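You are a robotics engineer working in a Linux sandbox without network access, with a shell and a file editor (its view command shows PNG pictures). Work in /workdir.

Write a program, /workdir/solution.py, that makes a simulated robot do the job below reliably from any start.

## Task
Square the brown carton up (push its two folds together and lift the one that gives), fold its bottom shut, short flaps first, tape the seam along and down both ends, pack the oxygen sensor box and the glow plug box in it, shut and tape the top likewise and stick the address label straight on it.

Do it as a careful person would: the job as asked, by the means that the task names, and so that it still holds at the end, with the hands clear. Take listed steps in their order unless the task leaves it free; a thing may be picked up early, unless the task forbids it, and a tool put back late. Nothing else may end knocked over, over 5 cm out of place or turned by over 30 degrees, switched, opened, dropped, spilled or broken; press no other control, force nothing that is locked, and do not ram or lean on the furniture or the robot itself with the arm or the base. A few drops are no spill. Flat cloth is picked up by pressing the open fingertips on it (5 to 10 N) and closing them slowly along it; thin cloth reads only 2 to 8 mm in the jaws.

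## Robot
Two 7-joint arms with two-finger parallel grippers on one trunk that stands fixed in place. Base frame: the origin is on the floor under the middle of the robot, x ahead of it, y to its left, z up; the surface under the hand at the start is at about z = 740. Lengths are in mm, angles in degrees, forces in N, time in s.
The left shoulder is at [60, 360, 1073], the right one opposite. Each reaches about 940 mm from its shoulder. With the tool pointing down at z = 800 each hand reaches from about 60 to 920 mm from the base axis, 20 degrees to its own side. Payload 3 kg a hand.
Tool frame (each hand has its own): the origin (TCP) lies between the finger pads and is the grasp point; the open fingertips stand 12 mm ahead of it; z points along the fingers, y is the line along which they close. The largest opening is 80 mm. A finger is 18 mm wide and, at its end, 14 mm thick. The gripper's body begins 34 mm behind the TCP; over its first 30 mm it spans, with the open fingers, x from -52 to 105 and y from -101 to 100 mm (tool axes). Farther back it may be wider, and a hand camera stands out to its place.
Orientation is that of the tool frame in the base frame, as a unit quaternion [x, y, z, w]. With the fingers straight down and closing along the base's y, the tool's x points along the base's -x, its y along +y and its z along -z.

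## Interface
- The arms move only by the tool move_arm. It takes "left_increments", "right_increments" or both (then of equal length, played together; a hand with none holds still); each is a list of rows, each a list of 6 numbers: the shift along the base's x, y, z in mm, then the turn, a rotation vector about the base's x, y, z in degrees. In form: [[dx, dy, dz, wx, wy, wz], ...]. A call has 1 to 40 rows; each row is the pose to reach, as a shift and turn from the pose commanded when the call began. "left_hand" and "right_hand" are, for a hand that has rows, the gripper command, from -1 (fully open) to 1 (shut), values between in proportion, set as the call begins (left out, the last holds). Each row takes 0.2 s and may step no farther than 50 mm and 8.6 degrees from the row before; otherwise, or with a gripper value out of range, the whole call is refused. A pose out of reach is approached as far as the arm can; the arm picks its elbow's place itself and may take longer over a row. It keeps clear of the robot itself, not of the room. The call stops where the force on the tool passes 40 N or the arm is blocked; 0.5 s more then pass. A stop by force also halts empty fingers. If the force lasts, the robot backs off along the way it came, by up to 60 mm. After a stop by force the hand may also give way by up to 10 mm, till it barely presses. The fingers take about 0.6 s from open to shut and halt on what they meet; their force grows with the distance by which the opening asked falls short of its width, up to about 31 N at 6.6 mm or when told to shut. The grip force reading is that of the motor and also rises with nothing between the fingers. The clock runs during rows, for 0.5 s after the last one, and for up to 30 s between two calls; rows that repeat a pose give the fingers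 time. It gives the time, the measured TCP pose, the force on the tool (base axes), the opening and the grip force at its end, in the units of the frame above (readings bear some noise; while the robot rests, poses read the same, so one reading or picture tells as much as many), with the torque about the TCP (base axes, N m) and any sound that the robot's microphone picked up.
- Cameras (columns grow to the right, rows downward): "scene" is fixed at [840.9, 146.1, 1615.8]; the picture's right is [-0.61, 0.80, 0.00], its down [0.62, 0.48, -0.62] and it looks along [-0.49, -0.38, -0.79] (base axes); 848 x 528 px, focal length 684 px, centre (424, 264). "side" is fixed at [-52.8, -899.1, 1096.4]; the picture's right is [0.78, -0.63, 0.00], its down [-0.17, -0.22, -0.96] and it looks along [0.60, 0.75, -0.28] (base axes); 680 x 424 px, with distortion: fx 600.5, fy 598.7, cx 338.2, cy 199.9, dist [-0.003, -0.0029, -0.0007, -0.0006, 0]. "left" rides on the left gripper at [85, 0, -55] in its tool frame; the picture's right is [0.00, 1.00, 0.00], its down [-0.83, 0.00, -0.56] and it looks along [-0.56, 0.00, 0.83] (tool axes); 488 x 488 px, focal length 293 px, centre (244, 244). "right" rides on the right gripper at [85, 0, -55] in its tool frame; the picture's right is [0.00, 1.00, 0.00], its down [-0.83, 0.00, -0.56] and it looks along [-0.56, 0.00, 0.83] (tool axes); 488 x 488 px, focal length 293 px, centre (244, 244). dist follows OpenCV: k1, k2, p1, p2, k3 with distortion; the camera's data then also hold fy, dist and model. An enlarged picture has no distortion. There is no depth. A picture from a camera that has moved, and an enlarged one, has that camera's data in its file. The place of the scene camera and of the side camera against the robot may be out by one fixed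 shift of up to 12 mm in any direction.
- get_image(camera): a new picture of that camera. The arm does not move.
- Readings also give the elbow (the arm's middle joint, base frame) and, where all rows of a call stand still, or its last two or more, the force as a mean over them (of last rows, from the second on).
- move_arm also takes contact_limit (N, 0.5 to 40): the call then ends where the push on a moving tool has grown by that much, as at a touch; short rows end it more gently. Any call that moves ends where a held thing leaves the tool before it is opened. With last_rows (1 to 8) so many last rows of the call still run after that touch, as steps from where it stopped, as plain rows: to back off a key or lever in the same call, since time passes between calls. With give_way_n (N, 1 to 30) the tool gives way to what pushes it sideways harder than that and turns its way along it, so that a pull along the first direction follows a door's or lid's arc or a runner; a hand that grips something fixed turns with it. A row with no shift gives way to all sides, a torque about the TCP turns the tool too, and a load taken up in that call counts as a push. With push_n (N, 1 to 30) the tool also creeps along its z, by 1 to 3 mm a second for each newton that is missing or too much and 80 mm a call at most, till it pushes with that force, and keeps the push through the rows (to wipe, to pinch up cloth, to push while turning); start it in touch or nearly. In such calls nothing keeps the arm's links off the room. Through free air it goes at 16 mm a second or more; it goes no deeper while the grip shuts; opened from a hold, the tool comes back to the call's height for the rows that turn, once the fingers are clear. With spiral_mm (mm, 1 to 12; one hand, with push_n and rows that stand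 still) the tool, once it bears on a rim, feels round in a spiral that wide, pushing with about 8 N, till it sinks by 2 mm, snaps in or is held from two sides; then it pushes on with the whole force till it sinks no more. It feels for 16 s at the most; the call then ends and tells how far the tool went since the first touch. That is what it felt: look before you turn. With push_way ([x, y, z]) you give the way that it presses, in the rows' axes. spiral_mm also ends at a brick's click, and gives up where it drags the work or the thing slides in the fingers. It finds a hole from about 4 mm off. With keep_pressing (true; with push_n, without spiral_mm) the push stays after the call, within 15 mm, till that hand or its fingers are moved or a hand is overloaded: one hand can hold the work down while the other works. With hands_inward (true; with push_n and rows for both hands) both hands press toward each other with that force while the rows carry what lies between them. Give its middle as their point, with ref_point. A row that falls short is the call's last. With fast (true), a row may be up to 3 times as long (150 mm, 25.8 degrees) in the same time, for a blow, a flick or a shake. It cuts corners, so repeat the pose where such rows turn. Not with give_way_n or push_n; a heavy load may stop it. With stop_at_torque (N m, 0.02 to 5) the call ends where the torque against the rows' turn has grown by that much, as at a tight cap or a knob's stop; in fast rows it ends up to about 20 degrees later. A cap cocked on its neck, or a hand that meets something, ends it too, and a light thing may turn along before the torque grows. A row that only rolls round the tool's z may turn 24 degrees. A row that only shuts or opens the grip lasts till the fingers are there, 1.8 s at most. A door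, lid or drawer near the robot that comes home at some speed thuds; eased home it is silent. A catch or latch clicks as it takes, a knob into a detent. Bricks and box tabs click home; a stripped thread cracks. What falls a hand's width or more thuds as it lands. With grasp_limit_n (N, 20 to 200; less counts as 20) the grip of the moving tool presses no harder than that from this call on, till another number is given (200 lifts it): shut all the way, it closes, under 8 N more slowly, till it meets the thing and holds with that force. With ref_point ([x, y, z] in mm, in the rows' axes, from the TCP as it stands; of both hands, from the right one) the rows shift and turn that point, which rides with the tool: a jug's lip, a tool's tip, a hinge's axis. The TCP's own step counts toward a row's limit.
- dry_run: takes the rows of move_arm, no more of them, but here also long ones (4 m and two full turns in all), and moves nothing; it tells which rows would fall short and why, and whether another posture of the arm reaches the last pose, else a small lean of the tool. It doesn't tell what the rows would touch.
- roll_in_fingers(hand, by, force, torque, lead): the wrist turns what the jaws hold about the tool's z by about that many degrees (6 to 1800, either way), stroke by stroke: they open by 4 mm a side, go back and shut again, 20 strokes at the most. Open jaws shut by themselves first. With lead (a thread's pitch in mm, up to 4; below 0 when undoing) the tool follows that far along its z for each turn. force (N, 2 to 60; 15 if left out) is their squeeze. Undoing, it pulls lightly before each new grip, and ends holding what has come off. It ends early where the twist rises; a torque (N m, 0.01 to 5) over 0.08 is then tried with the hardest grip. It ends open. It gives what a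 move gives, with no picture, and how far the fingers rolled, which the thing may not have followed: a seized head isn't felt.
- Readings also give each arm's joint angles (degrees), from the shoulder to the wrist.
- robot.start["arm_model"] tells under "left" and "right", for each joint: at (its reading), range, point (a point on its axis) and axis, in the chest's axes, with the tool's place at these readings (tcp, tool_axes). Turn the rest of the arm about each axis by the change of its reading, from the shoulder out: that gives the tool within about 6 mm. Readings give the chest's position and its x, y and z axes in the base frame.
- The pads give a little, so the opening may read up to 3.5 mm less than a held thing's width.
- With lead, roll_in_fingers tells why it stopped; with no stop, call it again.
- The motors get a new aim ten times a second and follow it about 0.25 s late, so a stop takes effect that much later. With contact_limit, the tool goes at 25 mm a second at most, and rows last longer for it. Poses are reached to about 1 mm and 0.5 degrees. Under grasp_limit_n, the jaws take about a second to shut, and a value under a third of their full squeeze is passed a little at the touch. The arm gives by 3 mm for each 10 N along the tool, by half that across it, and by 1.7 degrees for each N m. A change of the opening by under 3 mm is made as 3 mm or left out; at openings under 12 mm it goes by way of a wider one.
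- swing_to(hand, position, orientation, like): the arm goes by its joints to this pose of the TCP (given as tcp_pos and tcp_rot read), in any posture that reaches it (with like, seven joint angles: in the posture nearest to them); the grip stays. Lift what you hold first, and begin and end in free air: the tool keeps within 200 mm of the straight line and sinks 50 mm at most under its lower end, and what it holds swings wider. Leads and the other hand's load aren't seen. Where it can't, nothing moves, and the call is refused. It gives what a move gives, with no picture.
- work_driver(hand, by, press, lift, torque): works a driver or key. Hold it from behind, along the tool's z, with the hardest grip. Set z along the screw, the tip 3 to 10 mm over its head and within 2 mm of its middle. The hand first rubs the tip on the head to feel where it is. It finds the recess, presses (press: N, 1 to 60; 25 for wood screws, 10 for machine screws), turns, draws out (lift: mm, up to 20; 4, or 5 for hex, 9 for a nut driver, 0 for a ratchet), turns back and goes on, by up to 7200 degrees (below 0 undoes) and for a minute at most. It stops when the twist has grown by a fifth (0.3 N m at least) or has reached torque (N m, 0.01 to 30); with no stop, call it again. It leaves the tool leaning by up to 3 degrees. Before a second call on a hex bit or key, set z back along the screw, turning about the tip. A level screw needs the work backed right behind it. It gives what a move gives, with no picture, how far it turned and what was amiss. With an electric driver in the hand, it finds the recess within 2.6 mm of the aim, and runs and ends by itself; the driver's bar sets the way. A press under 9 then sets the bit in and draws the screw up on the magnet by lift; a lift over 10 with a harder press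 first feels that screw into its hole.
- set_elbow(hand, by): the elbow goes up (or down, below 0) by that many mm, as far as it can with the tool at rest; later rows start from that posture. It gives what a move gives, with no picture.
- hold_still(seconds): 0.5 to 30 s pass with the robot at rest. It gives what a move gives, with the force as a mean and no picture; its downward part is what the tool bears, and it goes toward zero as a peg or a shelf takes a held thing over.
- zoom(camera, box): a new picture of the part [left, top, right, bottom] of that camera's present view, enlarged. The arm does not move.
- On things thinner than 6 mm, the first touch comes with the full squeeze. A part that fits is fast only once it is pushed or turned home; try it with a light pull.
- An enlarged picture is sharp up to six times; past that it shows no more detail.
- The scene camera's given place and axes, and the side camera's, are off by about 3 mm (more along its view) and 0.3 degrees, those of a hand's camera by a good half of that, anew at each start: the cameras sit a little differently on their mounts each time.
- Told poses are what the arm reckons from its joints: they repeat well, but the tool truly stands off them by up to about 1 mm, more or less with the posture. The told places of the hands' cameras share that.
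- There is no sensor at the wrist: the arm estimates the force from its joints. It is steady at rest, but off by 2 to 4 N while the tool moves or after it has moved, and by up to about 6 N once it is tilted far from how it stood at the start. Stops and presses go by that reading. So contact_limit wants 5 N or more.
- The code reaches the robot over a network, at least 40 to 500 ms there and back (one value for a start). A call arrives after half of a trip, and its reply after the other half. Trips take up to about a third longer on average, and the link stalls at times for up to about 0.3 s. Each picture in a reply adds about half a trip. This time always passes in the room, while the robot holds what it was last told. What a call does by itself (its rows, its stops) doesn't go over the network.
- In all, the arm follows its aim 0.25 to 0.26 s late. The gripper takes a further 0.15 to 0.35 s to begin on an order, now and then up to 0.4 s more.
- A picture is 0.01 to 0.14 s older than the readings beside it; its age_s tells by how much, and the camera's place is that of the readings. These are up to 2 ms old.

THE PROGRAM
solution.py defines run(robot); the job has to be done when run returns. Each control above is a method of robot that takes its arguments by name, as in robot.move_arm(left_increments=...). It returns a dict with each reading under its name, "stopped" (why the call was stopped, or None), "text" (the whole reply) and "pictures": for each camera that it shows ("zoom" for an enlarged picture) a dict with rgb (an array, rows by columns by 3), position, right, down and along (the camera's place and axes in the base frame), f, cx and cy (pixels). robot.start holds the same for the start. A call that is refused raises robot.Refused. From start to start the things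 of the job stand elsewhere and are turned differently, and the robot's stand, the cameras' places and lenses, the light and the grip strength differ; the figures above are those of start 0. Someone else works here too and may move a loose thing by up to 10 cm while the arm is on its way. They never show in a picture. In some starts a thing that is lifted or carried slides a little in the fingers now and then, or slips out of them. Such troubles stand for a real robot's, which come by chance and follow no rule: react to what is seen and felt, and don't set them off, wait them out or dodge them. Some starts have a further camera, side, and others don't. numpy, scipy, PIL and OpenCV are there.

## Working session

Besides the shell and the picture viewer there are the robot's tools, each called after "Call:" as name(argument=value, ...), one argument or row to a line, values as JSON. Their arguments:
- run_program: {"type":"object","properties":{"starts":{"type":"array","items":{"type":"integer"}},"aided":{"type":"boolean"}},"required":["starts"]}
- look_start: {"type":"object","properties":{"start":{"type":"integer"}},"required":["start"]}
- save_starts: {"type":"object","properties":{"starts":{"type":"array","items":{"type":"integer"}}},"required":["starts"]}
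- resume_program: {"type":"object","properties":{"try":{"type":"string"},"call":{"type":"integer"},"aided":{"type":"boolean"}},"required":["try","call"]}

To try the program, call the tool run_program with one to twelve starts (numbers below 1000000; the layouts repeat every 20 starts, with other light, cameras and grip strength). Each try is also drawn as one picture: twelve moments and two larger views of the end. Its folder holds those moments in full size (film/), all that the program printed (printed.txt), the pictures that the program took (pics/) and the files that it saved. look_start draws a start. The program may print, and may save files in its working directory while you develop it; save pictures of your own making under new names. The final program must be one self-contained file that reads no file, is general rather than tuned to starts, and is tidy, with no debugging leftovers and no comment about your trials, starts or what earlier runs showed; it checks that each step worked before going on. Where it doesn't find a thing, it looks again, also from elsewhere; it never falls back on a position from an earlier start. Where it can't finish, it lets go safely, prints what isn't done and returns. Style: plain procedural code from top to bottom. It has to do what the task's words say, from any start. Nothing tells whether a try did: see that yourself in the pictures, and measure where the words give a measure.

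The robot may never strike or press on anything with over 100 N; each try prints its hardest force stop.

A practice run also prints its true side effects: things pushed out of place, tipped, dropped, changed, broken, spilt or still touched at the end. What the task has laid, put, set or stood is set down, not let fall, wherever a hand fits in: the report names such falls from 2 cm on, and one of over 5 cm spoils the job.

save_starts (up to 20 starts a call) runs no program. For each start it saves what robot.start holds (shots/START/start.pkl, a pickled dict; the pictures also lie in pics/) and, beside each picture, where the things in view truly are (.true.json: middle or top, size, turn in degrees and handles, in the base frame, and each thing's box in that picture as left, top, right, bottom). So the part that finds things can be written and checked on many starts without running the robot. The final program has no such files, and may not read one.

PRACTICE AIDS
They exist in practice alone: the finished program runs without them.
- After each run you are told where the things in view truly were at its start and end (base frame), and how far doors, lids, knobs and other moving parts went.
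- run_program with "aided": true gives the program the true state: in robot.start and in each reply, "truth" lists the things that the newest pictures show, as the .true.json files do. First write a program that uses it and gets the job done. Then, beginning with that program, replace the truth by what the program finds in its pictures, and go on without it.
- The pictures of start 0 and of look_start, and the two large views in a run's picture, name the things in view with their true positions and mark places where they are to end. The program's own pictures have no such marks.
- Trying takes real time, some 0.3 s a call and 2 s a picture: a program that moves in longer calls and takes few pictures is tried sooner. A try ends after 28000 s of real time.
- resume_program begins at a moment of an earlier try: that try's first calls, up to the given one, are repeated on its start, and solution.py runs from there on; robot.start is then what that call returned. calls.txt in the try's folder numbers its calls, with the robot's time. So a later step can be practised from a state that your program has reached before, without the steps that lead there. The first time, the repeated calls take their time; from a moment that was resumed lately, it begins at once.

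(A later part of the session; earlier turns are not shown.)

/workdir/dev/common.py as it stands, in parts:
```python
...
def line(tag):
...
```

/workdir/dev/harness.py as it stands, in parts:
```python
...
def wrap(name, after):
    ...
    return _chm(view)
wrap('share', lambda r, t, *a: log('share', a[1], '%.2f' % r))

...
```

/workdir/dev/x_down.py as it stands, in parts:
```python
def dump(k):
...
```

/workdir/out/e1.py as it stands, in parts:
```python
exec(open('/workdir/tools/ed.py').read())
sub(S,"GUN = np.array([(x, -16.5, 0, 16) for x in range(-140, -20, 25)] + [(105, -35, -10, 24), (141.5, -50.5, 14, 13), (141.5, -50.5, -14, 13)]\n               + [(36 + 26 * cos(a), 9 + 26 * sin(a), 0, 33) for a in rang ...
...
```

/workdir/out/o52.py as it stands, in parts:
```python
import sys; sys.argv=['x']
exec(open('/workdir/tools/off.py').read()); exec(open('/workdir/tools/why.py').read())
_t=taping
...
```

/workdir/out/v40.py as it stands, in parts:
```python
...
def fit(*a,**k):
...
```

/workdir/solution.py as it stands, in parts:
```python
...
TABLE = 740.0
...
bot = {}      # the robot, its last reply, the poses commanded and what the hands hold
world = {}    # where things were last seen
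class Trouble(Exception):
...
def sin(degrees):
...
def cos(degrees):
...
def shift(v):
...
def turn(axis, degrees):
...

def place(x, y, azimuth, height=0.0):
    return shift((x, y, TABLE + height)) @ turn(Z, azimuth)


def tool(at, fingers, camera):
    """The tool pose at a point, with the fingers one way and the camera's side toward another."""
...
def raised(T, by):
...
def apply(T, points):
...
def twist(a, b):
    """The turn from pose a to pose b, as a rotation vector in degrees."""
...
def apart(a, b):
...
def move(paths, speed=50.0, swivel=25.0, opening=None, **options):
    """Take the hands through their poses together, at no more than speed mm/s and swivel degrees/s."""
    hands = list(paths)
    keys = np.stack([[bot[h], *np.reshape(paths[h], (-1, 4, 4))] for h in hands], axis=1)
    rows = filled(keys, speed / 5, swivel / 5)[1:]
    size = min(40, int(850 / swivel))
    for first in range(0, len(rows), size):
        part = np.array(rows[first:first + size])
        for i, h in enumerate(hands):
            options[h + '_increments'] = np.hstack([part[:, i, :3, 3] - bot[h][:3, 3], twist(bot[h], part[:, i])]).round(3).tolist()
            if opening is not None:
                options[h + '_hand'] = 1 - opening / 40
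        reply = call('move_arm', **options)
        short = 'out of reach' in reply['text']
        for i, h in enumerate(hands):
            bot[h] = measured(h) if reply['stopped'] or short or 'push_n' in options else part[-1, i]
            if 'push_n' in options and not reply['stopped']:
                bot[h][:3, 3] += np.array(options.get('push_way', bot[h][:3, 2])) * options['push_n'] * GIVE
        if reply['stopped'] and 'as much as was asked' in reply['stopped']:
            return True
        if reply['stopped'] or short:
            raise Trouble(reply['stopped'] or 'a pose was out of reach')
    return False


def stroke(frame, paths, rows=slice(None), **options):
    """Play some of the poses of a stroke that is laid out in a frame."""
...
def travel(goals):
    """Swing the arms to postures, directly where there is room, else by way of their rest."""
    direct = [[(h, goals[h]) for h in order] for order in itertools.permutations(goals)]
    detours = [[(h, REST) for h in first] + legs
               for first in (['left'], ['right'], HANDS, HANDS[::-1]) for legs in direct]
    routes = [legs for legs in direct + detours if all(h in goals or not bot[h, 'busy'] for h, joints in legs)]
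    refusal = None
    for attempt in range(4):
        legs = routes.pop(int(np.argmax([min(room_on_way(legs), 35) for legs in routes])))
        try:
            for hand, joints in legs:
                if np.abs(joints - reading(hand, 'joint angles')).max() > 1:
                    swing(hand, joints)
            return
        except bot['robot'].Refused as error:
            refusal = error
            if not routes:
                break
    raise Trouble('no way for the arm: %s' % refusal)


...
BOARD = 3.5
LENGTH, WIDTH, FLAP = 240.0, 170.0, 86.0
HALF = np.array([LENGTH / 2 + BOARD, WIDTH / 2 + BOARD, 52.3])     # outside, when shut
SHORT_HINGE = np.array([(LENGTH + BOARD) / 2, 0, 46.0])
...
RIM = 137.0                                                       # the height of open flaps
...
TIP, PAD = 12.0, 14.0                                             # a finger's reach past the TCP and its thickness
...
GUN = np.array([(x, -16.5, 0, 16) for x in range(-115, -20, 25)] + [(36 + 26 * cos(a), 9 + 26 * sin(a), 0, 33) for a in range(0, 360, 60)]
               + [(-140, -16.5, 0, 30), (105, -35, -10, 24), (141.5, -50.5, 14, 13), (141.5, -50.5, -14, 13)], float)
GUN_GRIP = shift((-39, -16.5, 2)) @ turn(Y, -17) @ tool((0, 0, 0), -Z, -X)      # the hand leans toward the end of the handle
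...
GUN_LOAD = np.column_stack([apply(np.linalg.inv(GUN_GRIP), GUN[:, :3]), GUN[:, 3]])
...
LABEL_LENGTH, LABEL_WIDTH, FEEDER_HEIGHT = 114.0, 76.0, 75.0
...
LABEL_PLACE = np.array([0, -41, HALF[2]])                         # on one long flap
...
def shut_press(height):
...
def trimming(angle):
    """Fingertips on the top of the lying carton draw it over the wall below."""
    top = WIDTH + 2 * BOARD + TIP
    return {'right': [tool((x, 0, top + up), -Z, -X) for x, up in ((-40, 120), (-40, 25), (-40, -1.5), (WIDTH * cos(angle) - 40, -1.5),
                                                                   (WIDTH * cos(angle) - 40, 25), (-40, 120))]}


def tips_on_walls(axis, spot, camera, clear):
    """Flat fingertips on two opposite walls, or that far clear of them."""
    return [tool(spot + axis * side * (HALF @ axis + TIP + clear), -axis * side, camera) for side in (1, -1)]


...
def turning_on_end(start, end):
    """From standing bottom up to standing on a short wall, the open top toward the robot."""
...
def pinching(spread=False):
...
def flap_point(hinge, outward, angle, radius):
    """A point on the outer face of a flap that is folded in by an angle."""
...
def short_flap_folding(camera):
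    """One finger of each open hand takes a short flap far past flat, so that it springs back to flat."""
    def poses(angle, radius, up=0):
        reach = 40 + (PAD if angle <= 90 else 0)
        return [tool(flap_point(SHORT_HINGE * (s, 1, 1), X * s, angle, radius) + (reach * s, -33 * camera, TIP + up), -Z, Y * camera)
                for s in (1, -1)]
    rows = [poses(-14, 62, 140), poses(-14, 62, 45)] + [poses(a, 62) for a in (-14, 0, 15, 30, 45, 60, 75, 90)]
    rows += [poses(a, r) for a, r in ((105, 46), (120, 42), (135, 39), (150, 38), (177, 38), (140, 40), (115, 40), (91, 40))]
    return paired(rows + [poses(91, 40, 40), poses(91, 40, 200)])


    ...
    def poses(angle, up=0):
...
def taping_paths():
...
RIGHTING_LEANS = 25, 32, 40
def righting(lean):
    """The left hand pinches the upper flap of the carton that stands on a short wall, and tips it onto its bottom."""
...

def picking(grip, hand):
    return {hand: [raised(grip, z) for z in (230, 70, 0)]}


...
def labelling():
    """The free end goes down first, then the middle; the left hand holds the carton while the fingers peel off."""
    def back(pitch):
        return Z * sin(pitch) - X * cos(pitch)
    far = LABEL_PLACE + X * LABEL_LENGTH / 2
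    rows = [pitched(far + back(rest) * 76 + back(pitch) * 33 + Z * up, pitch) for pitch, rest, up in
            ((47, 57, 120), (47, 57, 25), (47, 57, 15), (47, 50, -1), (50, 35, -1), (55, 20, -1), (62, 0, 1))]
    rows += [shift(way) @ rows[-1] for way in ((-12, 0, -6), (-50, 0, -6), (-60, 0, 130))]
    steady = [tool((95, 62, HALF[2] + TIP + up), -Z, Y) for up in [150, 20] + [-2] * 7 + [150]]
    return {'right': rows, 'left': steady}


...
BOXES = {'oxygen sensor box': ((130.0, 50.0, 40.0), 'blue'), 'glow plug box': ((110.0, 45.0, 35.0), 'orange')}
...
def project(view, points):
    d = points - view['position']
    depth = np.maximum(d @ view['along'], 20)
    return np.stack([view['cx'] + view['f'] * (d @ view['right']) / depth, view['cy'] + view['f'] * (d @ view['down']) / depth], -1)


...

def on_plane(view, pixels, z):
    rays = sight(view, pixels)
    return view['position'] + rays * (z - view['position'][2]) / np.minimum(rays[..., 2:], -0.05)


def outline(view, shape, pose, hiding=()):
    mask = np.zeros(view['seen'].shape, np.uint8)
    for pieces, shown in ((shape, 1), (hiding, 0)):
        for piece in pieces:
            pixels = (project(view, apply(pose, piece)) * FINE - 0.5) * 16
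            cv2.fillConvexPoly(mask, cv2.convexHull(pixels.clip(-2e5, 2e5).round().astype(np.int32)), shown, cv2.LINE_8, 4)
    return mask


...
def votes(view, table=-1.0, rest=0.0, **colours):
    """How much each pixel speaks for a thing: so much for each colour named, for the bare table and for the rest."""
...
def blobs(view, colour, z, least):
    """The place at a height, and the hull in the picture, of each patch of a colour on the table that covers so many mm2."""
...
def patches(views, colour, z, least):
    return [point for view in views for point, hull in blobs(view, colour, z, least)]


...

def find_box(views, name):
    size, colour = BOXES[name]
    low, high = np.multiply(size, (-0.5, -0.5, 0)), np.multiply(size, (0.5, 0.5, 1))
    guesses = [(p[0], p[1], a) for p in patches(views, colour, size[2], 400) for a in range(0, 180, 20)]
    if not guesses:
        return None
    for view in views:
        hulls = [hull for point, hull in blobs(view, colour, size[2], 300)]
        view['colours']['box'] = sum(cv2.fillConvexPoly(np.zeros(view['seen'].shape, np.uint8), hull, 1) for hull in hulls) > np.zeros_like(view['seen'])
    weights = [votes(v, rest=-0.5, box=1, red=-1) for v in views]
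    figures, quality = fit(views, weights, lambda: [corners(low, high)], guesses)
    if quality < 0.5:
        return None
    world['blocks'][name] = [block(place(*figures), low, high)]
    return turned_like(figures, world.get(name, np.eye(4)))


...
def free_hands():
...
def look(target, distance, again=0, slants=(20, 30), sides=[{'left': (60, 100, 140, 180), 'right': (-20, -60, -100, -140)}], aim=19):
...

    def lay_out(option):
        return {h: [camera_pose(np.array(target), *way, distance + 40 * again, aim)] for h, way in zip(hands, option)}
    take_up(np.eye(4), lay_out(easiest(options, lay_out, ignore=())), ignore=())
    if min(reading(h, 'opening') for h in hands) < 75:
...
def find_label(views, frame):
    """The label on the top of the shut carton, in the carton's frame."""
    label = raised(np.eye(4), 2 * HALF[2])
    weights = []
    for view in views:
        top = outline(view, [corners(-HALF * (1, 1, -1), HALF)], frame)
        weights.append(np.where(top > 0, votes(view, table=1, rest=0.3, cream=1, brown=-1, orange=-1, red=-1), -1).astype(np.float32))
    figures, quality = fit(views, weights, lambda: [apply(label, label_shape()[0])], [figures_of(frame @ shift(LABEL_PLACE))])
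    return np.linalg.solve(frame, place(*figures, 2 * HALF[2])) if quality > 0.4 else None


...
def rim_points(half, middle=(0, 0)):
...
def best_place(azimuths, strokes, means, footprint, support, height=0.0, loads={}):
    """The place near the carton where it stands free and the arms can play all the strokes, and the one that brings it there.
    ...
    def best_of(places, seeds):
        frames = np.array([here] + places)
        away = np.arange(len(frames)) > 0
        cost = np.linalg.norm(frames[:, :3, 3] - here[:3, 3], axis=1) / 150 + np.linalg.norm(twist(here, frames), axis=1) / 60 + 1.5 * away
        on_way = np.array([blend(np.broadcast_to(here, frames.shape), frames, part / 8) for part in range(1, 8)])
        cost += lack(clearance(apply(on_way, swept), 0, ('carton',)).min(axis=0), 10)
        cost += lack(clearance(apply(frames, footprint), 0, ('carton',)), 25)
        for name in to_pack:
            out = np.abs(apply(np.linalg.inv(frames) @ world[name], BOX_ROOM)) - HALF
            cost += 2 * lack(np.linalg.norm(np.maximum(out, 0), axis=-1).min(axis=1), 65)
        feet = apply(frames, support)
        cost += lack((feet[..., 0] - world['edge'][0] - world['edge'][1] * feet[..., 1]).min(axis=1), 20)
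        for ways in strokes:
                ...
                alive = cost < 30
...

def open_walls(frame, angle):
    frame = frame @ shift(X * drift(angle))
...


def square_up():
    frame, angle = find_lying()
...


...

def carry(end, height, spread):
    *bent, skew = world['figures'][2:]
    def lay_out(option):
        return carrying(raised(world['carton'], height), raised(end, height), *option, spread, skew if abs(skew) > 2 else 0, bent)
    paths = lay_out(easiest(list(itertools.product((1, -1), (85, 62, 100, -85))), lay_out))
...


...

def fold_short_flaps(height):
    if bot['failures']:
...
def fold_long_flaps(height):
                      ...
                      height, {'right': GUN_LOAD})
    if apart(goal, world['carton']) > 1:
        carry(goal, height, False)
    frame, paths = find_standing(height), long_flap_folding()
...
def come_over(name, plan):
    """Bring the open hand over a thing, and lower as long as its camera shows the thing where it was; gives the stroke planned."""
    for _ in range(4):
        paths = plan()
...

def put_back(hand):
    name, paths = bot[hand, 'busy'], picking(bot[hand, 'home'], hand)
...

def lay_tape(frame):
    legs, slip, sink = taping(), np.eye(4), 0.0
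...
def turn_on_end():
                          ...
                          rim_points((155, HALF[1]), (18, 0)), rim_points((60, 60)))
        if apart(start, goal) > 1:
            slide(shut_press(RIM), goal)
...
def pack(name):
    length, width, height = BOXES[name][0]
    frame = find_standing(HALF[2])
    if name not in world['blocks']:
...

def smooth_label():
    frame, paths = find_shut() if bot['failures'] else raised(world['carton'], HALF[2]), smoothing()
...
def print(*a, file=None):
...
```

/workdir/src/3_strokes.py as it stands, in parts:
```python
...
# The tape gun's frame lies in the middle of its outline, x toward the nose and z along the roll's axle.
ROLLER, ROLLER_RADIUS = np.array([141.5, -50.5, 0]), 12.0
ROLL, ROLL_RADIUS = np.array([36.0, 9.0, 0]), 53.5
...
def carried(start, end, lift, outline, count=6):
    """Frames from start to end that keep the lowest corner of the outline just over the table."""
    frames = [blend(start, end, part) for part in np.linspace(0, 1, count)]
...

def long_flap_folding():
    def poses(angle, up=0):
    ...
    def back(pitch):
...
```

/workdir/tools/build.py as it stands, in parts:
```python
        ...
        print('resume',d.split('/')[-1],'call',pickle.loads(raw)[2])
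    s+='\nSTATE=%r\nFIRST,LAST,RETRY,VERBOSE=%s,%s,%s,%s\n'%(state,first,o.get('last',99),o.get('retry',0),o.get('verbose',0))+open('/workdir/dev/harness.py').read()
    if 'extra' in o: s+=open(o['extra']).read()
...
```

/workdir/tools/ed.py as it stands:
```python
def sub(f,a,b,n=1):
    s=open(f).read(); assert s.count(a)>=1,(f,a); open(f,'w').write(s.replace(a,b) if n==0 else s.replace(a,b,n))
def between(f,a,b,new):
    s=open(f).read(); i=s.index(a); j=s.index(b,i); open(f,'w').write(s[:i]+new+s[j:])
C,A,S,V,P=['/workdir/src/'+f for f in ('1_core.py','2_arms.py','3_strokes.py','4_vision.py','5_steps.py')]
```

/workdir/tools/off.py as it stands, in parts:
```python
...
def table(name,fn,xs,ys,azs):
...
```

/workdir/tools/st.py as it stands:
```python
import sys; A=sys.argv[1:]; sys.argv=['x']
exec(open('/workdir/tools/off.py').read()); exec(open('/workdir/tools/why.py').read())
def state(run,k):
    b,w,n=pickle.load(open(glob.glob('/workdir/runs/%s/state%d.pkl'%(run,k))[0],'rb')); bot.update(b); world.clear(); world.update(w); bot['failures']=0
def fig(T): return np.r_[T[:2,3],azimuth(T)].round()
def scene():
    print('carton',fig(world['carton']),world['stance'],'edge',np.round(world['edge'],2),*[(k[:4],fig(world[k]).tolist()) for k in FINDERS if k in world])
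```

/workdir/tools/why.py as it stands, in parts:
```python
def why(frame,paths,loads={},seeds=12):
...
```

View /workdir/out/t.png

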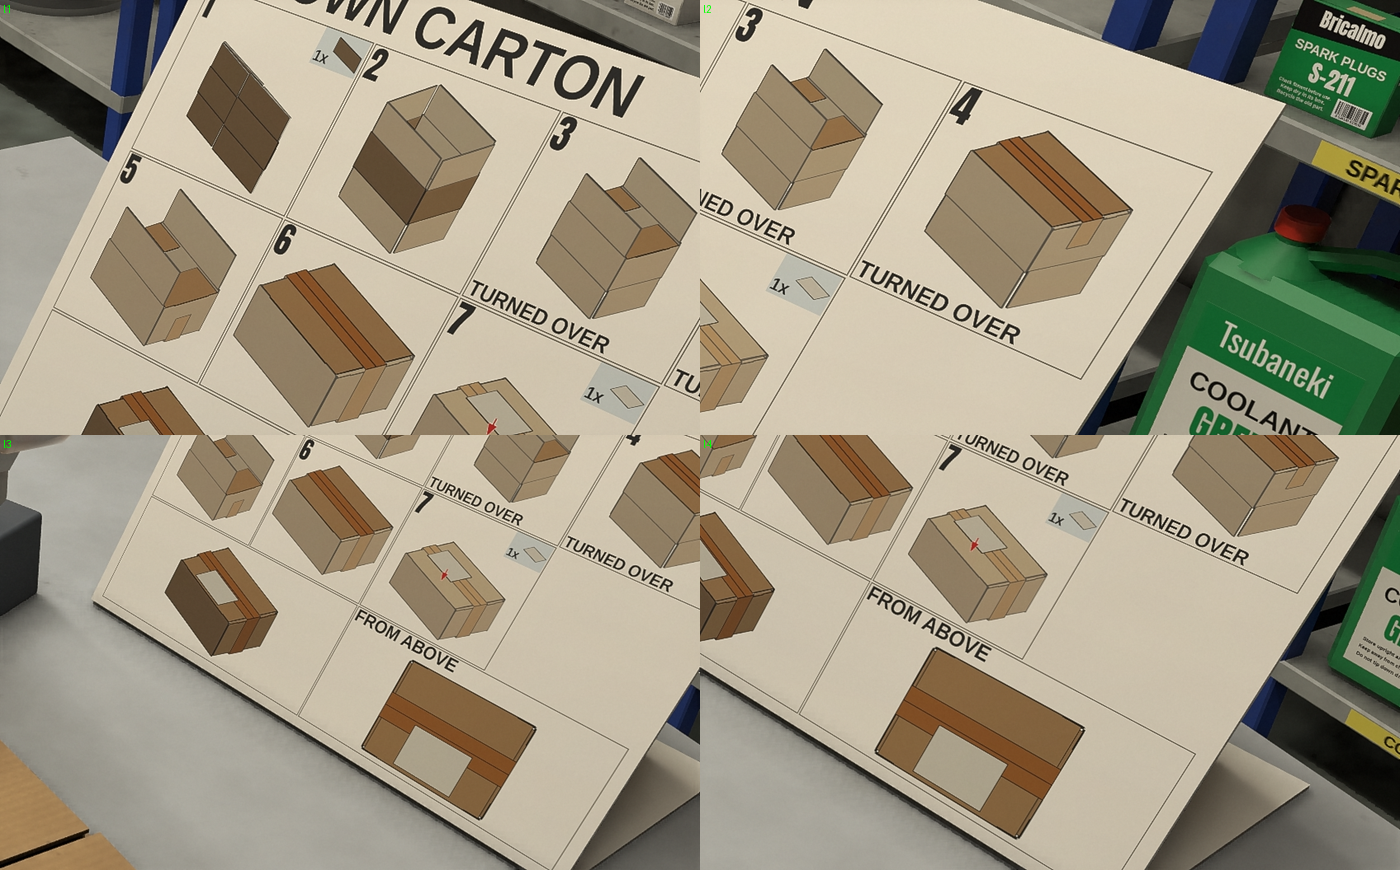

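```bash
cd /workdir && python3 - <<'E'
exec(open('tools/ed.py').read())
sub(S,"far = LABEL_PLACE + X * LABEL_LENGTH / 2","far = LABEL_PLACE + X * (LABEL_LENGTH / 2 - 6)")
sub(P,"""    *bent, skew = world['figures'][2:]
    def lay_out""","""    *bent, skew = world['figures'][2:]

    def lay_out""")
E
python3 tools/build.py final && python3 - <<'E'
import ast,re,collections
s=open('/workdir/solution.py').read(); t=ast.parse(s)
loads=collections.Counter(n.id for n in ast.walk(t) if isinstance(n,ast.Name) and isinstance(n.ctx,ast.Load))
top=set()
for n in t.body:
    if isinstance(n,(ast.FunctionDef,ast.ClassDef)): top.add(n.name)
    if isinstance(n,ast.Assign):
        for g in n.targets: top|={m.id for m in ast.walk(g) if isinstance(m,ast.Name)}
print('unused top',[n for n in top if not loads[n]])
for f in [n for n in t.body if isinstance(n,ast.FunctionDef)]:
    st={n.id for n in ast.walk(f) if isinstance(n,ast.Name) and isinstance(n.ctx,ast.Store)}|{a.arg for a in ast.walk(f) if isinstance(a,ast.arg)}
    ld={n.id for n in ast.walk(f) if isinstance(n,ast.Name) and isinstance(n.ctx,ast.Load)}
    if st-ld-{'_'}: print('unused in',f.name,st-ld-{'_'})
    if st&top: print('  shadows',f.name,st&top)
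print('no doc',[f.name for f in t.body if isinstance(f,ast.FunctionDef) and not ast.get_docstring(f) and len(f.body)>4])
L=s.split('\n'); print(len(L),'lines; >130:',sum(len(l)>130 for l in L),'max',max(map(len,L)))
print([l for l in L if re.search(r'\b(start \d|trial|debug|truth|open\(|TODO)',l)])
E
```

```text
unused top ['ROLLER_RADIUS', 'run']
  shadows place {'azimuth'}
  shadows tool {'at'}
unused in travel {'attempt'}
  shadows travel {'attempt'}
  shadows pressing {'spot'}
  shadows tips_on_walls {'spot'}
  shadows carried {'outline'}
  shadows rolling {'spot', 'outline'}
  shadows toppling {'rest', 'roll'}
  shadows box_grip {'roll'}
  shadows labelling {'rest'}
  shadows votes {'rest'}
unused in patches {'hull'}
  shadows gun_shape {'rest'}
  shadows find_gun {'rest'}
unused in find_box {'point'}
  shadows find_edge {'share'}
  shadows look_round {'rest'}
  shadows over_gun {'rest'}
  shadows best_grip {'roll'}
unused in pack {'length'}
no doc ['find_box', 'open_walls', 'square_up', 'roll', 'carry', 'fold_short_flaps', 'put_back', 'topple_gun', 'turn_gun_over', 'lay_tape', 'pack', 'take_label', 'stick_label', 'smooth_label']
1777 lines; >130: 32 max 153
[]
```

```bash
cd /workdir && cp -r src out/src_ctx16 && python3 - <<'E'
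import re
exec(open('tools/ed.py').read())
sub(S,"ROLLER, ROLLER_RADIUS = np.array([141.5, -50.5, 0]), 12.0","ROLLER = np.array([141.5, -50.5, 0])")
for f in (C,A,S,V,P,'/workdir/dev/harness.py','/workdir/tools/why.py'):
    s=open(f).read()
    s=re.sub(r'(?<![\w.])rest\(','park(',s); s=re.sub(r'(?<![\w.])roll\(','roll_carton(',s)
    s=re.sub(r'(?<![\w.])spot\(','note_things(',s); s=re.sub(r'(?<![\w.])at\(','in_frames(',s)
    s=re.sub(r'(?<![\w.])share\(','colour_share(',s).replace("wrap('share'","wrap('colour_share'")
    if f==S: s=re.sub(r'(, |T, |start, )outline\b',r'\1hull',s)
    open(f,'w').write(s)
sub(S,"keep the lowest corner of the outline just","keep the lowest corner of the hull just")
sub(A,"for attempt in range(4):","for _ in range(4):")
sub(C,"""def place(x, y, azimuth, height=0.0):
    return shift((x, y, TABLE + height)) @ turn(Z, azimuth)""","""def place(x, y, degrees, height=0.0):
    return shift((x, y, TABLE + height)) @ turn(Z, degrees)""")
sub(P,"""    length, width, height = BOXES[name][0]
    frame = find_standing""",'''    """A box that slipped on its way is looked for in the carton first, then on the table."""
    _, width, height = BOXES[name][0]
    frame = find_standing''')
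def doc(f,head,text): sub(f,head+'\n',head+'\n    """'+text+'"""\n')
doc(P,"def open_walls(frame, angle):","Push the folds together and lift the one that gives; then the right hand alone overbends the walls.")
doc(P,"def square_up():","Open the flat carton where there is room, measure its walls and trim them to square.")
doc(P,"def roll_carton(paths):","Play a stroke that rolls the carton over between the fingertips.")
doc(P,"def carry(end, height, spread):","Carry the open carton by its long flaps to a place.")
doc(P,"def fold_short_flaps(height):","Both hands must feel their flap push back.")
doc(P,"def put_back(hand):","Set what the hand holds down where it belongs.")
doc(P,"def lay_tape(frame):","Lay one strip from end to end and cut it.")
doc(P,"def smooth_label():","Press the label down and see that it lies on the top.")
doc(V,"def find_box(views, name):","A box's frame on the table; its print is bridged by the hull of its colour.")
doc(S,"def long_flap_folding():","The edges of the fingertips take both long flaps down to flat and ease them back.")
E
diff out/src_ctx16/3_strokes.py src/3_strokes.py | grep '^>' | cut -c1-140; python3 tools/build.py final && python3 -c "import solution" && awk 'length>135{print NR": "$0}' solution.py | cut -c1-175
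```

```text
> ROLLER = np.array([141.5, -50.5, 0])
> def carried(start, end, lift, hull, count=6):
>     """Frames from start to end that keep the lowest corner of the hull just over the table."""
>     floor = apply(start, hull)[:, 2].min()
>     return [raised(T, floor + lift - apply(T, hull)[:, 2].min()) for T in frames] + [end]
> def rolling(start, end, axis, spot, camera, hull):
>     rows += [hold(frame, -3.5) for frame in carried(start, end, 12, hull)]
>     """The edges of the fingertips take both long flaps down to flat and ease them back."""
422: GUN = np.array([(x, -16.5, 0, 16) for x in range(-115, -20, 25)] + [(36 + 26 * cos(a), 9 + 26 * sin(a), 0, 33) for a in range(0, 360, 60)]
450:     return {h: [tool(middle + np.multiply(spot, SIDE[h]) + Z * (up + TIP), -Z, camera * SIDE[h]) for up in (170, 50, 9, 5)] for h in HANDS}
650:     return {'right': [tool(roll + axle * side + Z * up, -Z, axle) for side, up in ((65, 260), (65, 130), (65, 45), (-28, 45), (-28, 200))]}
670:     """A box goes in across the seam, into the middle, where the short flaps miss it. The hand only just fits between the long walls."""
817:     spill = [w[(cv2.dilate(m, np.ones((25, 25))) > cv2.dilate(m, np.ones((7, 7)))) & v['seen']] for v, w, m in zip(views, weights, masks)]
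861:     return [np.array([(x + BOARD * sin(angle) * dx, y, z + dz) for x, z in folds for y in (-RIM, RIM) for dx in (-1, 1) for dz in (-BOARD, BOARD)])]
898:         guesses = [(*(p - turn(Z, a)[:3, :3] @ piece.mean(axis=0))[:2], a) for p in spots for a in range(0, 360, 10) for piece in shape]
921:         view['colours']['box'] = sum(cv2.fillConvexPoly(np.zeros(view['seen'].shape, np.uint8), hull, 1) for hull in hulls) > np.zeros_like(view['seen'])
974:         bright, count = (np.convolve(np.histogram(x, np.arange(100, 650, 4), weights=w)[0], np.ones(8), 'valid') for w in (light[near] * 1.0, None))
1167:         cost = np.linalg.norm(frames[:, :3, 3] - here[:3, 3], axis=1) / 150 + np.linalg.norm(twist(here, frames), axis=1) / 60 + 1.5 * away
1184:             costs = [rehearse(in_frames(raised(frames, height), paths), seeds, loads if ways is strokes[0] else {})[0] for paths in ways]
1188:     return best_of([shift((x, y, 0)) @ rough @ turn(Z, a) for x, y, a in itertools.product((-10, 0, 10), range(-24, 25, 12), (-3, 0, 3))], 10)
1218:     guesses = [(*(p[:2] + np.array([cos(a), sin(a)]) * WIDTH / 2), a) for p in patches(views, 'brown', 0, 30000) for a in range(10, 180, 20)]
1559:         goal = best_place(np.arange(-10, 26, 5), [turning_on_end(here, here), [righting(lean) for lean in RIGHTING_LEANS]], shut_press(RIM),
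1603:         choices += [(cost + abs(x + 22) / 10 + abs(roll) / 5 + (h == 'right'), h, (end, x, roll)) for cost, (end, x, roll) in zip(costs, options)]
```

```bash
cd /workdir && cp solution.py out/before_wrap.py && python3 - <<'E'
import ast,io,tokenize,glob
LIM=130
def wrap(line):
    """break at the best 'for', comma or operator inside brackets"""
    depth=[];c=[];q=None
    for i,ch in enumerate(line):
        if q:
            if ch==q:q=None
            continue
        if ch in '\'"': q=ch; continue
        if ch=='#': return None
        if ch in '([{': depth.append(i)
        elif ch in ')]}':
            if not depth: return None
            depth.pop()
        elif ch==' ' and depth and 40<i<=LIM:
            kind=0 if line[i:i+5]==' for ' else 1 if line[i-1]==',' else None
            if kind is not None and depth[-1]+len(line)-i<=LIM: c.append((len(depth),kind,i if kind==0 else -i,i,depth[-1]))
    if not c: return None
    *_,i,d=min(c); return line[:i]+'\n'+' '*(d+1)+line[i+1:]
for f in sorted(glob.glob('src/*.py')):
    s=open(f).read(); out=[]
    for l in s.split('\n'):
        if len(l)>LIM:
            w=None if '"""' in l else wrap(l)
            print(w if w else 'LEFT '+l)
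            l=w or l
        out.append(l)
    n='\n'.join(out); assert ast.dump(ast.parse(n))==ast.dump(ast.parse(s)); open(f,'w').write(n)
E
```

```text
            options[h + '_increments'] = np.hstack([part[:, i, :3, 3] - bot[h][:3, 3],
                                                    twist(bot[h], part[:, i])]).round(3).tolist()
LEFT                              point=np.array(model['point']) @ axes.T + chest, cross=np.array([np.cross(np.eye(3), a) for a in axis]))
GUN = np.array([(x, -16.5, 0, 16) for x in range(-115, -20, 25)] + [(36 + 26 * cos(a), 9 + 26 * sin(a), 0, 33)
                                                                    for a in range(0, 360, 60)]
    return {h: [tool(middle + np.multiply(spot, SIDE[h]) + Z * (up + TIP), -Z, camera * SIDE[h]) for up in (170, 50, 9, 5)]
            for h in HANDS}
    return {'right': [tool((x, 0, top + up), -Z, -X)
                      for x, up in ((-40, 120), (-40, 25), (-40, -1.5), (WIDTH * cos(angle) - 40, -1.5),
        return [tool(flap_point(SHORT_HINGE * (s, 1, 1), X * s, angle, radius) + (reach * s, -33 * camera, TIP + up), -Z,
                     Y * camera)
    return {'left': [raised(start @ off[1], 170), start @ off[1], start @ off[0]] + tipping + [end @ off[0],
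                                                                                               raised(end @ off[1], 70)]}
    return {'right': [tool(roll + axle * side + Z * up, -Z, axle)
                      for side, up in ((65, 260), (65, 130), (65, 45), (-28, 45), (-28, 200))]}
LEFT     """A box goes in across the seam, into the middle, where the short flaps miss it. The hand only just fits between the long walls."""
    return np.stack([view['cx'] + view['f'] * (d @ view['right']) / depth, view['cy'] + view['f'] * (d @ view['down']) / depth],
                    -1)
    return view['along'] + ((pixels[..., :1] - view['cx']) * view['right'] + (pixels[...,
                                                                                     1:] - view['cy']) * view['down']) / view['f']
    spill = [w[(cv2.dilate(m, np.ones((25, 25))) > cv2.dilate(m, np.ones((7, 7)))) & v['seen']]
             for v, w, m in zip(views, weights, masks)]
    return [np.array([(x + BOARD * sin(angle) * dx, y, z + dz)
                      for x, z in folds for y in (-RIM, RIM) for dx in (-1, 1) for dz in (-BOARD, BOARD)])]
        guesses = [(*(p - turn(Z, a)[:3, :3] @ piece.mean(axis=0))[:2], a)
                   for p in spots for a in range(0, 360, 10) for piece in shape]
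        view['colours']['box'] = sum(cv2.fillConvexPoly(np.zeros(view['seen'].shape, np.uint8), hull, 1)
                                     for hull in hulls) > np.zeros_like(view['seen'])
    figures, quality = fit(views, weights, lambda: shape,
                           list(itertools.product(range(650, 1101, 75), range(-600, 101, 100), [0])))
        bright, count = (np.convolve(np.histogram(x, np.arange(100, 650, 4), weights=w)[0], np.ones(8), 'valid')
                         for w in (light[near] * 1.0, None))
def look(target, distance, again=0, slants=(20, 30), sides=[{'left': (60, 100, 140, 180), 'right': (-20, -60, -100, -140)}],
         aim=19):
LEFT                itertools.product(*[[(side + 20 * again, slant + 5 * again) for side in some[h] for slant in slants] for h in hands])]
        take_up(np.eye(4), {h: [tool((x - 40 * again, -220 + (240 + 60 * again) * SIDE[h], 1220), fingers, -X)]
                            for h in free_hands()})
        places += [(*p[:2], azimuth(last) + a)
                   for p in patches(views, 'brown', half[2], 15000) for a in (-60, -30, 0, 30, 60, 90)]
LEFT     """How much the colour on both sides of the seam differs from the board farther out, at places along it and on down the ends."""
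        weights.append(np.where(top > 0, votes(view, table=1, rest=0.3, cream=1, brown=-1, orange=-1, red=-1),
                                -1).astype(np.float32))
    return np.array([(middle[0] + half[0] * a, middle[1] + half[1] * b, 12)
                     for a in sides for b in sides if max(abs(a), abs(b)) == 1])
        cost = np.linalg.norm(frames[:, :3, 3] - here[:3, 3], axis=1) / 150 + np.linalg.norm(twist(here, frames),
                                                                                             axis=1) / 60 + 1.5 * away
            costs = [rehearse(in_frames(raised(frames, height), paths), seeds, loads if ways is strokes[0] else {})[0]
                     for paths in ways]
    return best_of([shift((x, y, 0)) @ rough @ turn(Z, a)
                    for x, y, a in itertools.product((-10, 0, 10), range(-24, 25, 12), (-3, 0, 3))], 10)
    guesses = [(*(p[:2] + np.array([cos(a), sin(a)]) * WIDTH / 2), a)
               for p in patches(views, 'brown', 0, 30000) for a in range(10, 180, 20)]
    goal = best_place(np.arange(12, 49, 4), [taping_paths(), long_flap_folding()], pinching(), rim_points(HALF),
                      rim_points((90, 50)),
LEFT     """Bring the open hand over a thing, and lower as long as its camera shows the thing where it was; gives the stroke planned."""
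        goal = best_place(np.arange(-10, 26, 5), [turning_on_end(here, here), [righting(lean) for lean in RIGHTING_LEANS]],
                          shut_press(RIM),
        choices += [(cost + abs(x + 22) / 10 + abs(roll) / 5 + (h == 'right'), h, (end, x, roll))
                    for cost, (end, x, roll) in zip(costs, options)]
    goal = best_place(np.arange(30, 76, 5), [labelling(), smoothing()], shut_press(0), rim_points(HALF), rim_points((90, 50)),
                      HALF[2])
```

```bash
cd /workdir && python3 - <<'E'
exec(open('tools/ed.py').read())
between(C,"            options[h + '_increments']","            if opening is not None",
"""            shifts = part[:, i, :3, 3] - bot[h][:3, 3]
            options[h + '_increments'] = np.hstack([shifts, twist(bot[h], part[:, i])]).round(3).tolist()
""")
sub(A,"@ axes.T + chest, cross=","@ axes.T + chest,\n                             cross=")
between(S,"GUN = np.array(","               + [(-140","""GUN = np.array([(x, -16.5, 0, 16) for x in range(-115, -20, 25)]
               + [(36 + 26 * cos(a), 9 + 26 * sin(a), 0, 33) for a in range(0, 360, 60)]
""")
between(S,"    top = WIDTH + 2 * BOARD + TIP","\n\ndef tips_on_walls","""    top, end = WIDTH + 2 * BOARD + TIP, WIDTH * cos(angle) - 40
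    ways = (-40, 120), (-40, 25), (-40, -1.5), (end, -1.5), (end, 25), (-40, 120)
    return {'right': [tool((x, 0, top + up), -Z, -X) for x, up in ways]}
""")
between(S,"        return [tool(flap_point(SHORT_HINGE","    rows = [poses(-14","""        points = {s: flap_point(SHORT_HINGE * (s, 1, 1), X * s, angle, radius) for s in (1, -1)}
        return [tool(point + (reach * s, -33 * camera, TIP + up), -Z, Y * camera) for s, point in points.items()]
""")
between(S,"    return {'left': [raised(start @ off[1], 170)","\n\ndef picking","""    coming, going = [raised(start @ off[1], 170), start @ off[1], start @ off[0]], [end @ off[0], raised(end @ off[1], 70)]
    return {'left': coming + tipping + going}
""")
sub(S,"where the short flaps miss it. The hand","where the short flaps miss it.\n\n    The hand")
between(V,"    depth = np.maximum(d @ view['along'], 20)","\n\ndef on_plane","""    scale = view['f'] / np.maximum(d @ view['along'], 20)
    return np.stack([view['cx'] + scale * (d @ view['right']), view['cy'] + scale * (d @ view['down'])], -1)


def sight(view, pixels):
    column, row = pixels[..., :1] - view['cx'], pixels[..., 1:] - view['cy']
    return view['along'] + (column * view['right'] + row * view['down']) / view['f']
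""")
between(V,"        hulls = [hull for point, hull in blobs(view, colour, size[2], 300)]","    weights = [votes(v, rest=-0.5, box=1","""        mask = np.zeros(view['seen'].shape, np.uint8)
        for _, hull in blobs(view, colour, size[2], 300):
            cv2.fillConvexPoly(mask, hull, 1)
        view['colours']['box'] = mask > 0
""")
sub(V,"for point, hull in blobs(view, colour, z, least)]","for point, _ in blobs(view, colour, z, least)]")
between(V,"def look(target","\n    def lay_out(option):\n        return {h: [camera_pose",'''OWN_SIDES = [{'left': (60, 100, 140, 180), 'right': (-20, -60, -100, -140)}]


def look(target, distance, again=0, slants=(20, 30), sides=OWN_SIDES, aim=19):
    """Pictures of a place by the free hands, from one of several sets of sides; each look again comes from elsewhere."""
    hands, options = free_hands(), []
    for some in sides:
        ways = [[(side + 20 * again, slant + 5 * again) for side in some[h] for slant in slants] for h in hands]
        options += itertools.product(*ways)
''')
sub(V,"differs from the board farther out, at places along it and on down the ends.","differs from the board farther out, along it and on down the ends.")
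between(V,"        weights.append(np.where(top > 0","    figures, quality = fit(views, weights, lambda: [apply(label","""        pale = votes(view, table=1, rest=0.3, cream=1, brown=-1, orange=-1, red=-1)
        weights.append(np.where(top > 0, pale, -1).astype(np.float32))
""")
between(P,"        cost = np.linalg.norm(frames[:, :3, 3] - here","        on_way =","""        cost = 1.5 * away + np.linalg.norm(frames[:, :3, 3] - here[:3, 3], axis=1) / 150
        cost += np.linalg.norm(twist(here, frames), axis=1) / 60
""")
between(P,"    goal = best_place(np.arange(12, 49, 4)","    if apart(goal, world['carton']) > 1:\n        carry","""    goal = best_place(np.arange(12, 49, 4), [taping_paths(), long_flap_folding()], pinching(),
                      rim_points(HALF), rim_points((90, 50)), height, {'right': GUN_LOAD})
""")
sub(P,"and lower as long as its camera shows the thing where it was; gives the stroke planned.","and lower while its camera shows the thing where it was; gives the stroke.")
between(P,"        goal = best_place(np.arange(-10, 26, 5)","        if apart(start, goal) > 1:","""        strokes = [turning_on_end(here, here), [righting(lean) for lean in RIGHTING_LEANS]]
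        footprint = rim_points((155, HALF[1]), (18, 0))
        goal = best_place(np.arange(-10, 26, 5), strokes, shut_press(RIM), footprint, rim_points((60, 60)))
""")
sub(P,"""shut_press(0), rim_points(HALF), rim_points((90, 50)),
                      HALF[2])""","""shut_press(0),
                      rim_points(HALF), rim_points((90, 50)), HALF[2])""")
E
python3 tools/build.py final && python3 - <<'E'
import importlib.util,numpy as np
def load(p):
    s=importlib.util.spec_from_file_location('m',p); m=importlib.util.module_from_spec(s); s.loader.exec_module(m); return m
a,b=load('out/before_wrap.py'),load('solution.py')
for f,x in (('trimming',85),('short_flap_folding',1),('righting',32)):
    p,q=getattr(a,f)(x),getattr(b,f)(x); print(f,all(np.allclose(p[h],q[h]) for h in p))
print(np.allclose(a.GUN,b.GUN), max(map(len,open('solution.py'))))
E
python3 out/v40.py | head -2
```

```text
trimming True
short_flap_folding True
righting True
True 131
/112_start20 [ 770. -301.   -0.] [0.65] leaflet [ 769.7 -301.5   -0.2] true [769.0, -300.0, 873.0] -90.0
/112_start27 [ 770. -350.    0.] [0.62] leaflet [ 770.5 -348.7    0. ] true None None
```

Call:
run_program(
  starts=[60,69],
)

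```text
start 60: the program ran to its end; ended at 653 s after 250 calls; force stops 8, the hardest at 76 N; side effects: order carton back bottom is still touched; order gun is still touched; picture: runs/117_start60/film.png
truly, at the start (base frame, mm): brown carton middle [370.0, -215.0, 742.0], turned -90.0 degrees; oxygen sensor box middle [353.0, -21.0, 760.0], turned 133.0 degrees; brown carton inside top [325.0, -215.0, 828.0], turned -90.0 degrees; glow plug box middle [326.0, 179.0, 757.0], turned -155.0 degrees; address label middle [485.0, 40.0, 815.0], turned -90.0 degrees; label feeder middle [511.0, 40.0, 777.0], turned -90.0 degrees; brown carton back top flap middle [464.0, -385.0, 752.0], turned to 0.0 degrees (shut 90.0, open 0.0); brown carton right top flap middle [460.0, -420.0, 745.0], turned to -0.0 degrees (shut 90.0, open 0.0); brown carton back wall middle [370.0, -385.0, 752.0], turned to 178.0 degrees (shut 90.0, open 0.0); brown carton front top flap middle [464.0, -215.0, 742.0], turned to 0.0 degrees (shut 90.0, open 0.0); brown carton left top flap middle [460.0, -180.0, 749.0], turned to 0.0 degrees (shut 90.0, open 0.0); brown carton right wall middle [370.0, -420.0, 745.0], turned to 2.0 degrees (shut 90.0, open 0.0); leaflet middle [769.0, -300.0, 873.0], turned -90.0 degrees; brown carton left wall middle [370.0, -180.0, 749.0], turned to 2.0 degrees (shut 90.0, open 0.0); brown carton back bottom flap middle [276.0, -385.0, 752.0], turned to 0.0 degrees (shut 90.0, open 0.0); brown carton right bottom flap middle [280.0, -420.0, 745.0], turned to -0.0 degrees (shut 90.0, open 0.0)
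truly, at the end (base frame, mm): brown carton middle [350.0, -473.0, 876.0], turned 145.0 degrees; oxygen sensor box middle [353.0, -21.0, 760.0], turned 133.0 degrees; brown carton inside top [301.0, -545.0, 921.0], turned 145.0 degrees; glow plug box middle [326.0, 179.0, 757.0], turned -155.0 degrees; address label middle [485.0, 40.0, 815.0], turned -90.0 degrees; brown carton left bottom flap middle [364.0, -588.0, 918.0], turned to 96.9 degrees (shut 90.0, open 0.0); red tape gun middle [399.0, -635.0, 962.0], turned 11.0 degrees; brown carton left wall middle [399.0, -613.0, 876.0], turned to 88.8 degrees (shut 90.0, open 0.0); brown carton back bottom flap middle [273.0, -579.0, 927.0], turned to 90.7 degrees (shut 90.0, open 0.0); brown carton back wall middle [248.0, -614.0, 876.0], turned to 91.2 degrees (shut 90.0, open 0.0); brown carton front bottom flap middle [325.0, -509.0, 927.0], turned to 90.4 degrees (shut 90.0, open 0.0); brown carton left top flap middle [399.0, -613.0, 787.0], turned to 0.2 degrees (shut 90.0, open 0.0); brown carton back top flap middle [248.0, -614.0, 783.0], turned to 0.6 degrees (shut 90.0, open 0.0); brown carton right bottom flap middle [234.0, -499.0, 916.0], turned to 100.3 degrees (shut 90.0, open 0.0); brown carton front top flap middle [350.0, -473.0, 783.0], turned to -0.2 degrees (shut 90.0, open 0.0); brown carton right wall middle [199.0, -474.0, 876.0], turned to 88.8 degrees (shut 90.0, open 0.0)
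truly, parts that move: brown carton back top flap turns from 90 (shut) to 0 (open) degrees: 0 at the start, -0.4 to 2.7 on the way, 0.6 at the end; brown carton right top flap turns from 90 (shut) to 0 (open) degrees: -0 at the start, -0 to 1.3 on the way, 1.3 at the end; brown carton back wall turns from 90 (shut) to 0 (open) degrees: 178 at the start, 45 to 178 on the way, 91.2 at the end; brown carton front top flap turns from 90 (shut) to 0 (open) degrees: 0 at the start, -0.9 to 1.7 on the way, -0.2 at the end; brown carton left top flap turns from 90 (shut) to 0 (open) degrees: 0 at the start, 0 to 0.3 on the way, 0.2 at the end; brown carton right wall turns from 90 (shut) to 0 (open) degrees: 2 at the start, 2 to 135 on the way, 88.8 at the end; brown carton left wall turns from 90 (shut) to 0 (open) degrees: 2 at the start, 2 to 135 on the way, 88.8 at the end; brown carton back bottom flap turns from 90 (shut) to 0 (open) degrees: 0 at the start, -12 to 90.7 on the way, 90.7 at the end
trouble: stopped in row 34 (right hand): the force on the tool passed its limit at 56 N (the readings are from after the stop); the commanded pose is now the measured one
trouble: stopped in row 6 (right hand): the force on the tool passed its limit at 61 N (the readings are from after the stop); the commanded pose is now the measured one
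trouble: stopped in row 6 (right hand): the force on the tool passed its limit at 76 N (the readings are from after the stop); the commanded pose is now the measured one
trouble: stopped in row 6 (right hand): the force on the tool passed its limit at 53 N (the readings are from after the stop); the commanded pose is now the measured one
trouble: stopped in row 6 (right hand): the force on the tool passed its limit at 49 N (the readings are from after the stop); the commanded pose is now the measured one
trouble: stopped in row 6 (right hand): the force on the tool passed its limit at 49 N (the readings are from after the stop); the commanded pose is now the measured one
trouble: stopped in row 6 (right hand): the force on the tool passed its limit at 55 N (the readings are from after the stop); the commanded pose is now the measured one
could not tape the bottom: stopped in row 6 (right hand): the force on the tool passed its limit at 55 N (the readings are from after the stop); the commanded pose is now the measured one
not done: tape the bottom, turn the carton on end, set it upright, open the top, pack the oxygen sensor box, pack the glow plug box, fold the short top flaps, fold the long top flaps, tape the top, turn the carton for the label, take the label, stick the label on, smooth the label
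the hands may not be clear: stopped in row 6 (right hand): the force on the tool passed its limit at 64 N (the readings are from after the stop); the commanded pose is now the measured one

start 69: the program ran to its end; ended at 1375 s after 534 calls; force stops 0; side effects: none; picture: runs/117_start69/film.png
truly, at the start (base frame, mm): brown carton middle [403.0, -171.0, 742.0], turned -69.0 degrees; oxygen sensor box middle [407.0, 32.0, 760.0], turned 18.0 degrees; brown carton inside top [361.0, -188.0, 828.0], turned -69.0 degrees; glow plug box middle [496.0, 181.0, 757.0], turned 22.0 degrees; address label middle [650.0, 31.0, 815.0], turned -98.0 degrees; label feeder middle [676.0, 27.0, 777.0], turned -98.0 degrees; brown carton left top flap middle [474.0, -106.0, 749.0], turned to 0.0 degrees (shut 90.0, open 0.0); brown carton back wall middle [465.0, -329.0, 752.0], turned to 178.0 degrees (shut 90.0, open 0.0); brown carton back top flap middle [552.0, -295.0, 752.0], turned to 0.0 degrees (shut 90.0, open 0.0); brown carton right wall middle [478.0, -362.0, 745.0], turned to 2.0 degrees (shut 90.0, open 0.0); brown carton right top flap middle [561.0, -329.0, 745.0], turned to -0.0 degrees (shut 90.0, open 0.0); brown carton front top flap middle [490.0, -137.0, 742.0], turned to 0.0 degrees (shut 90.0, open 0.0); brown carton left wall middle [390.0, -139.0, 749.0], turned to 2.0 degrees (shut 90.0, open 0.0); brown carton back bottom flap middle [378.0, -364.0, 752.0], turned to 0.0 degrees (shut 90.0, open 0.0); brown carton right bottom flap middle [394.0, -395.0, 745.0], turned to -0.0 degrees (shut 90.0, open 0.0); brown carton front bottom flap middle [315.0, -206.0, 742.0], turned to 0.0 degrees (shut 90.0, open 0.0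)
truly, at the end (base frame, mm): brown carton middle [526.0, -121.0, 792.0], turned 30.0 degrees; oxygen sensor box middle [576.0, -203.0, 764.0], turned -59.0 degrees; brown carton inside top [570.0, -196.0, 748.0], turned 30.0 degrees; glow plug box middle [577.0, -204.0, 801.0], turned -60.0 degrees; address label middle [589.0, -231.0, 845.0], turned -60.0 degrees; red tape gun middle [505.0, -530.0, 769.0], turned 12.0 degrees
truly, parts that move: brown carton left top flap turns from 90 (shut) to 0 (open) degrees: 0 at the start, 0 to 172 on the way, 96.7 at the end; brown carton back wall turns from 90 (shut) to 0 (open) degrees: 178 at the start, 45 to 178 on the way, 90.7 at the end; brown carton back top flap turns from 90 (shut) to 0 (open) degrees: 0 at the start, -12.4 to 90.6 on the way, 90.5 at the end; brown carton right wall turns from 90 (shut) to 0 (open) degrees: 2 at the start, 2 to 135 on the way, 89.3 at the end; brown carton right top flap turns from 90 (shut) to 0 (open) degrees: -0 at the start, -0 to 172 on the way, 96.5 at the end; brown carton front top flap turns from 90 (shut) to 0 (open) degrees: 0 at the start, -12.6 to 90.6 on the way, 90.6 at the end; brown carton left wall turns from 90 (shut) to 0 (open) degrees: 2 at the start, 2 to 135 on the way, 89.3 at the end; brown carton back bottom flap turns from 90 (shut) to 0 (open) degrees: 0 at the start, -11.8 to 90.6 on the way, 90.1 at the end
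the label lies 0 degrees off straight
the carton is packed, taped and labelled
```

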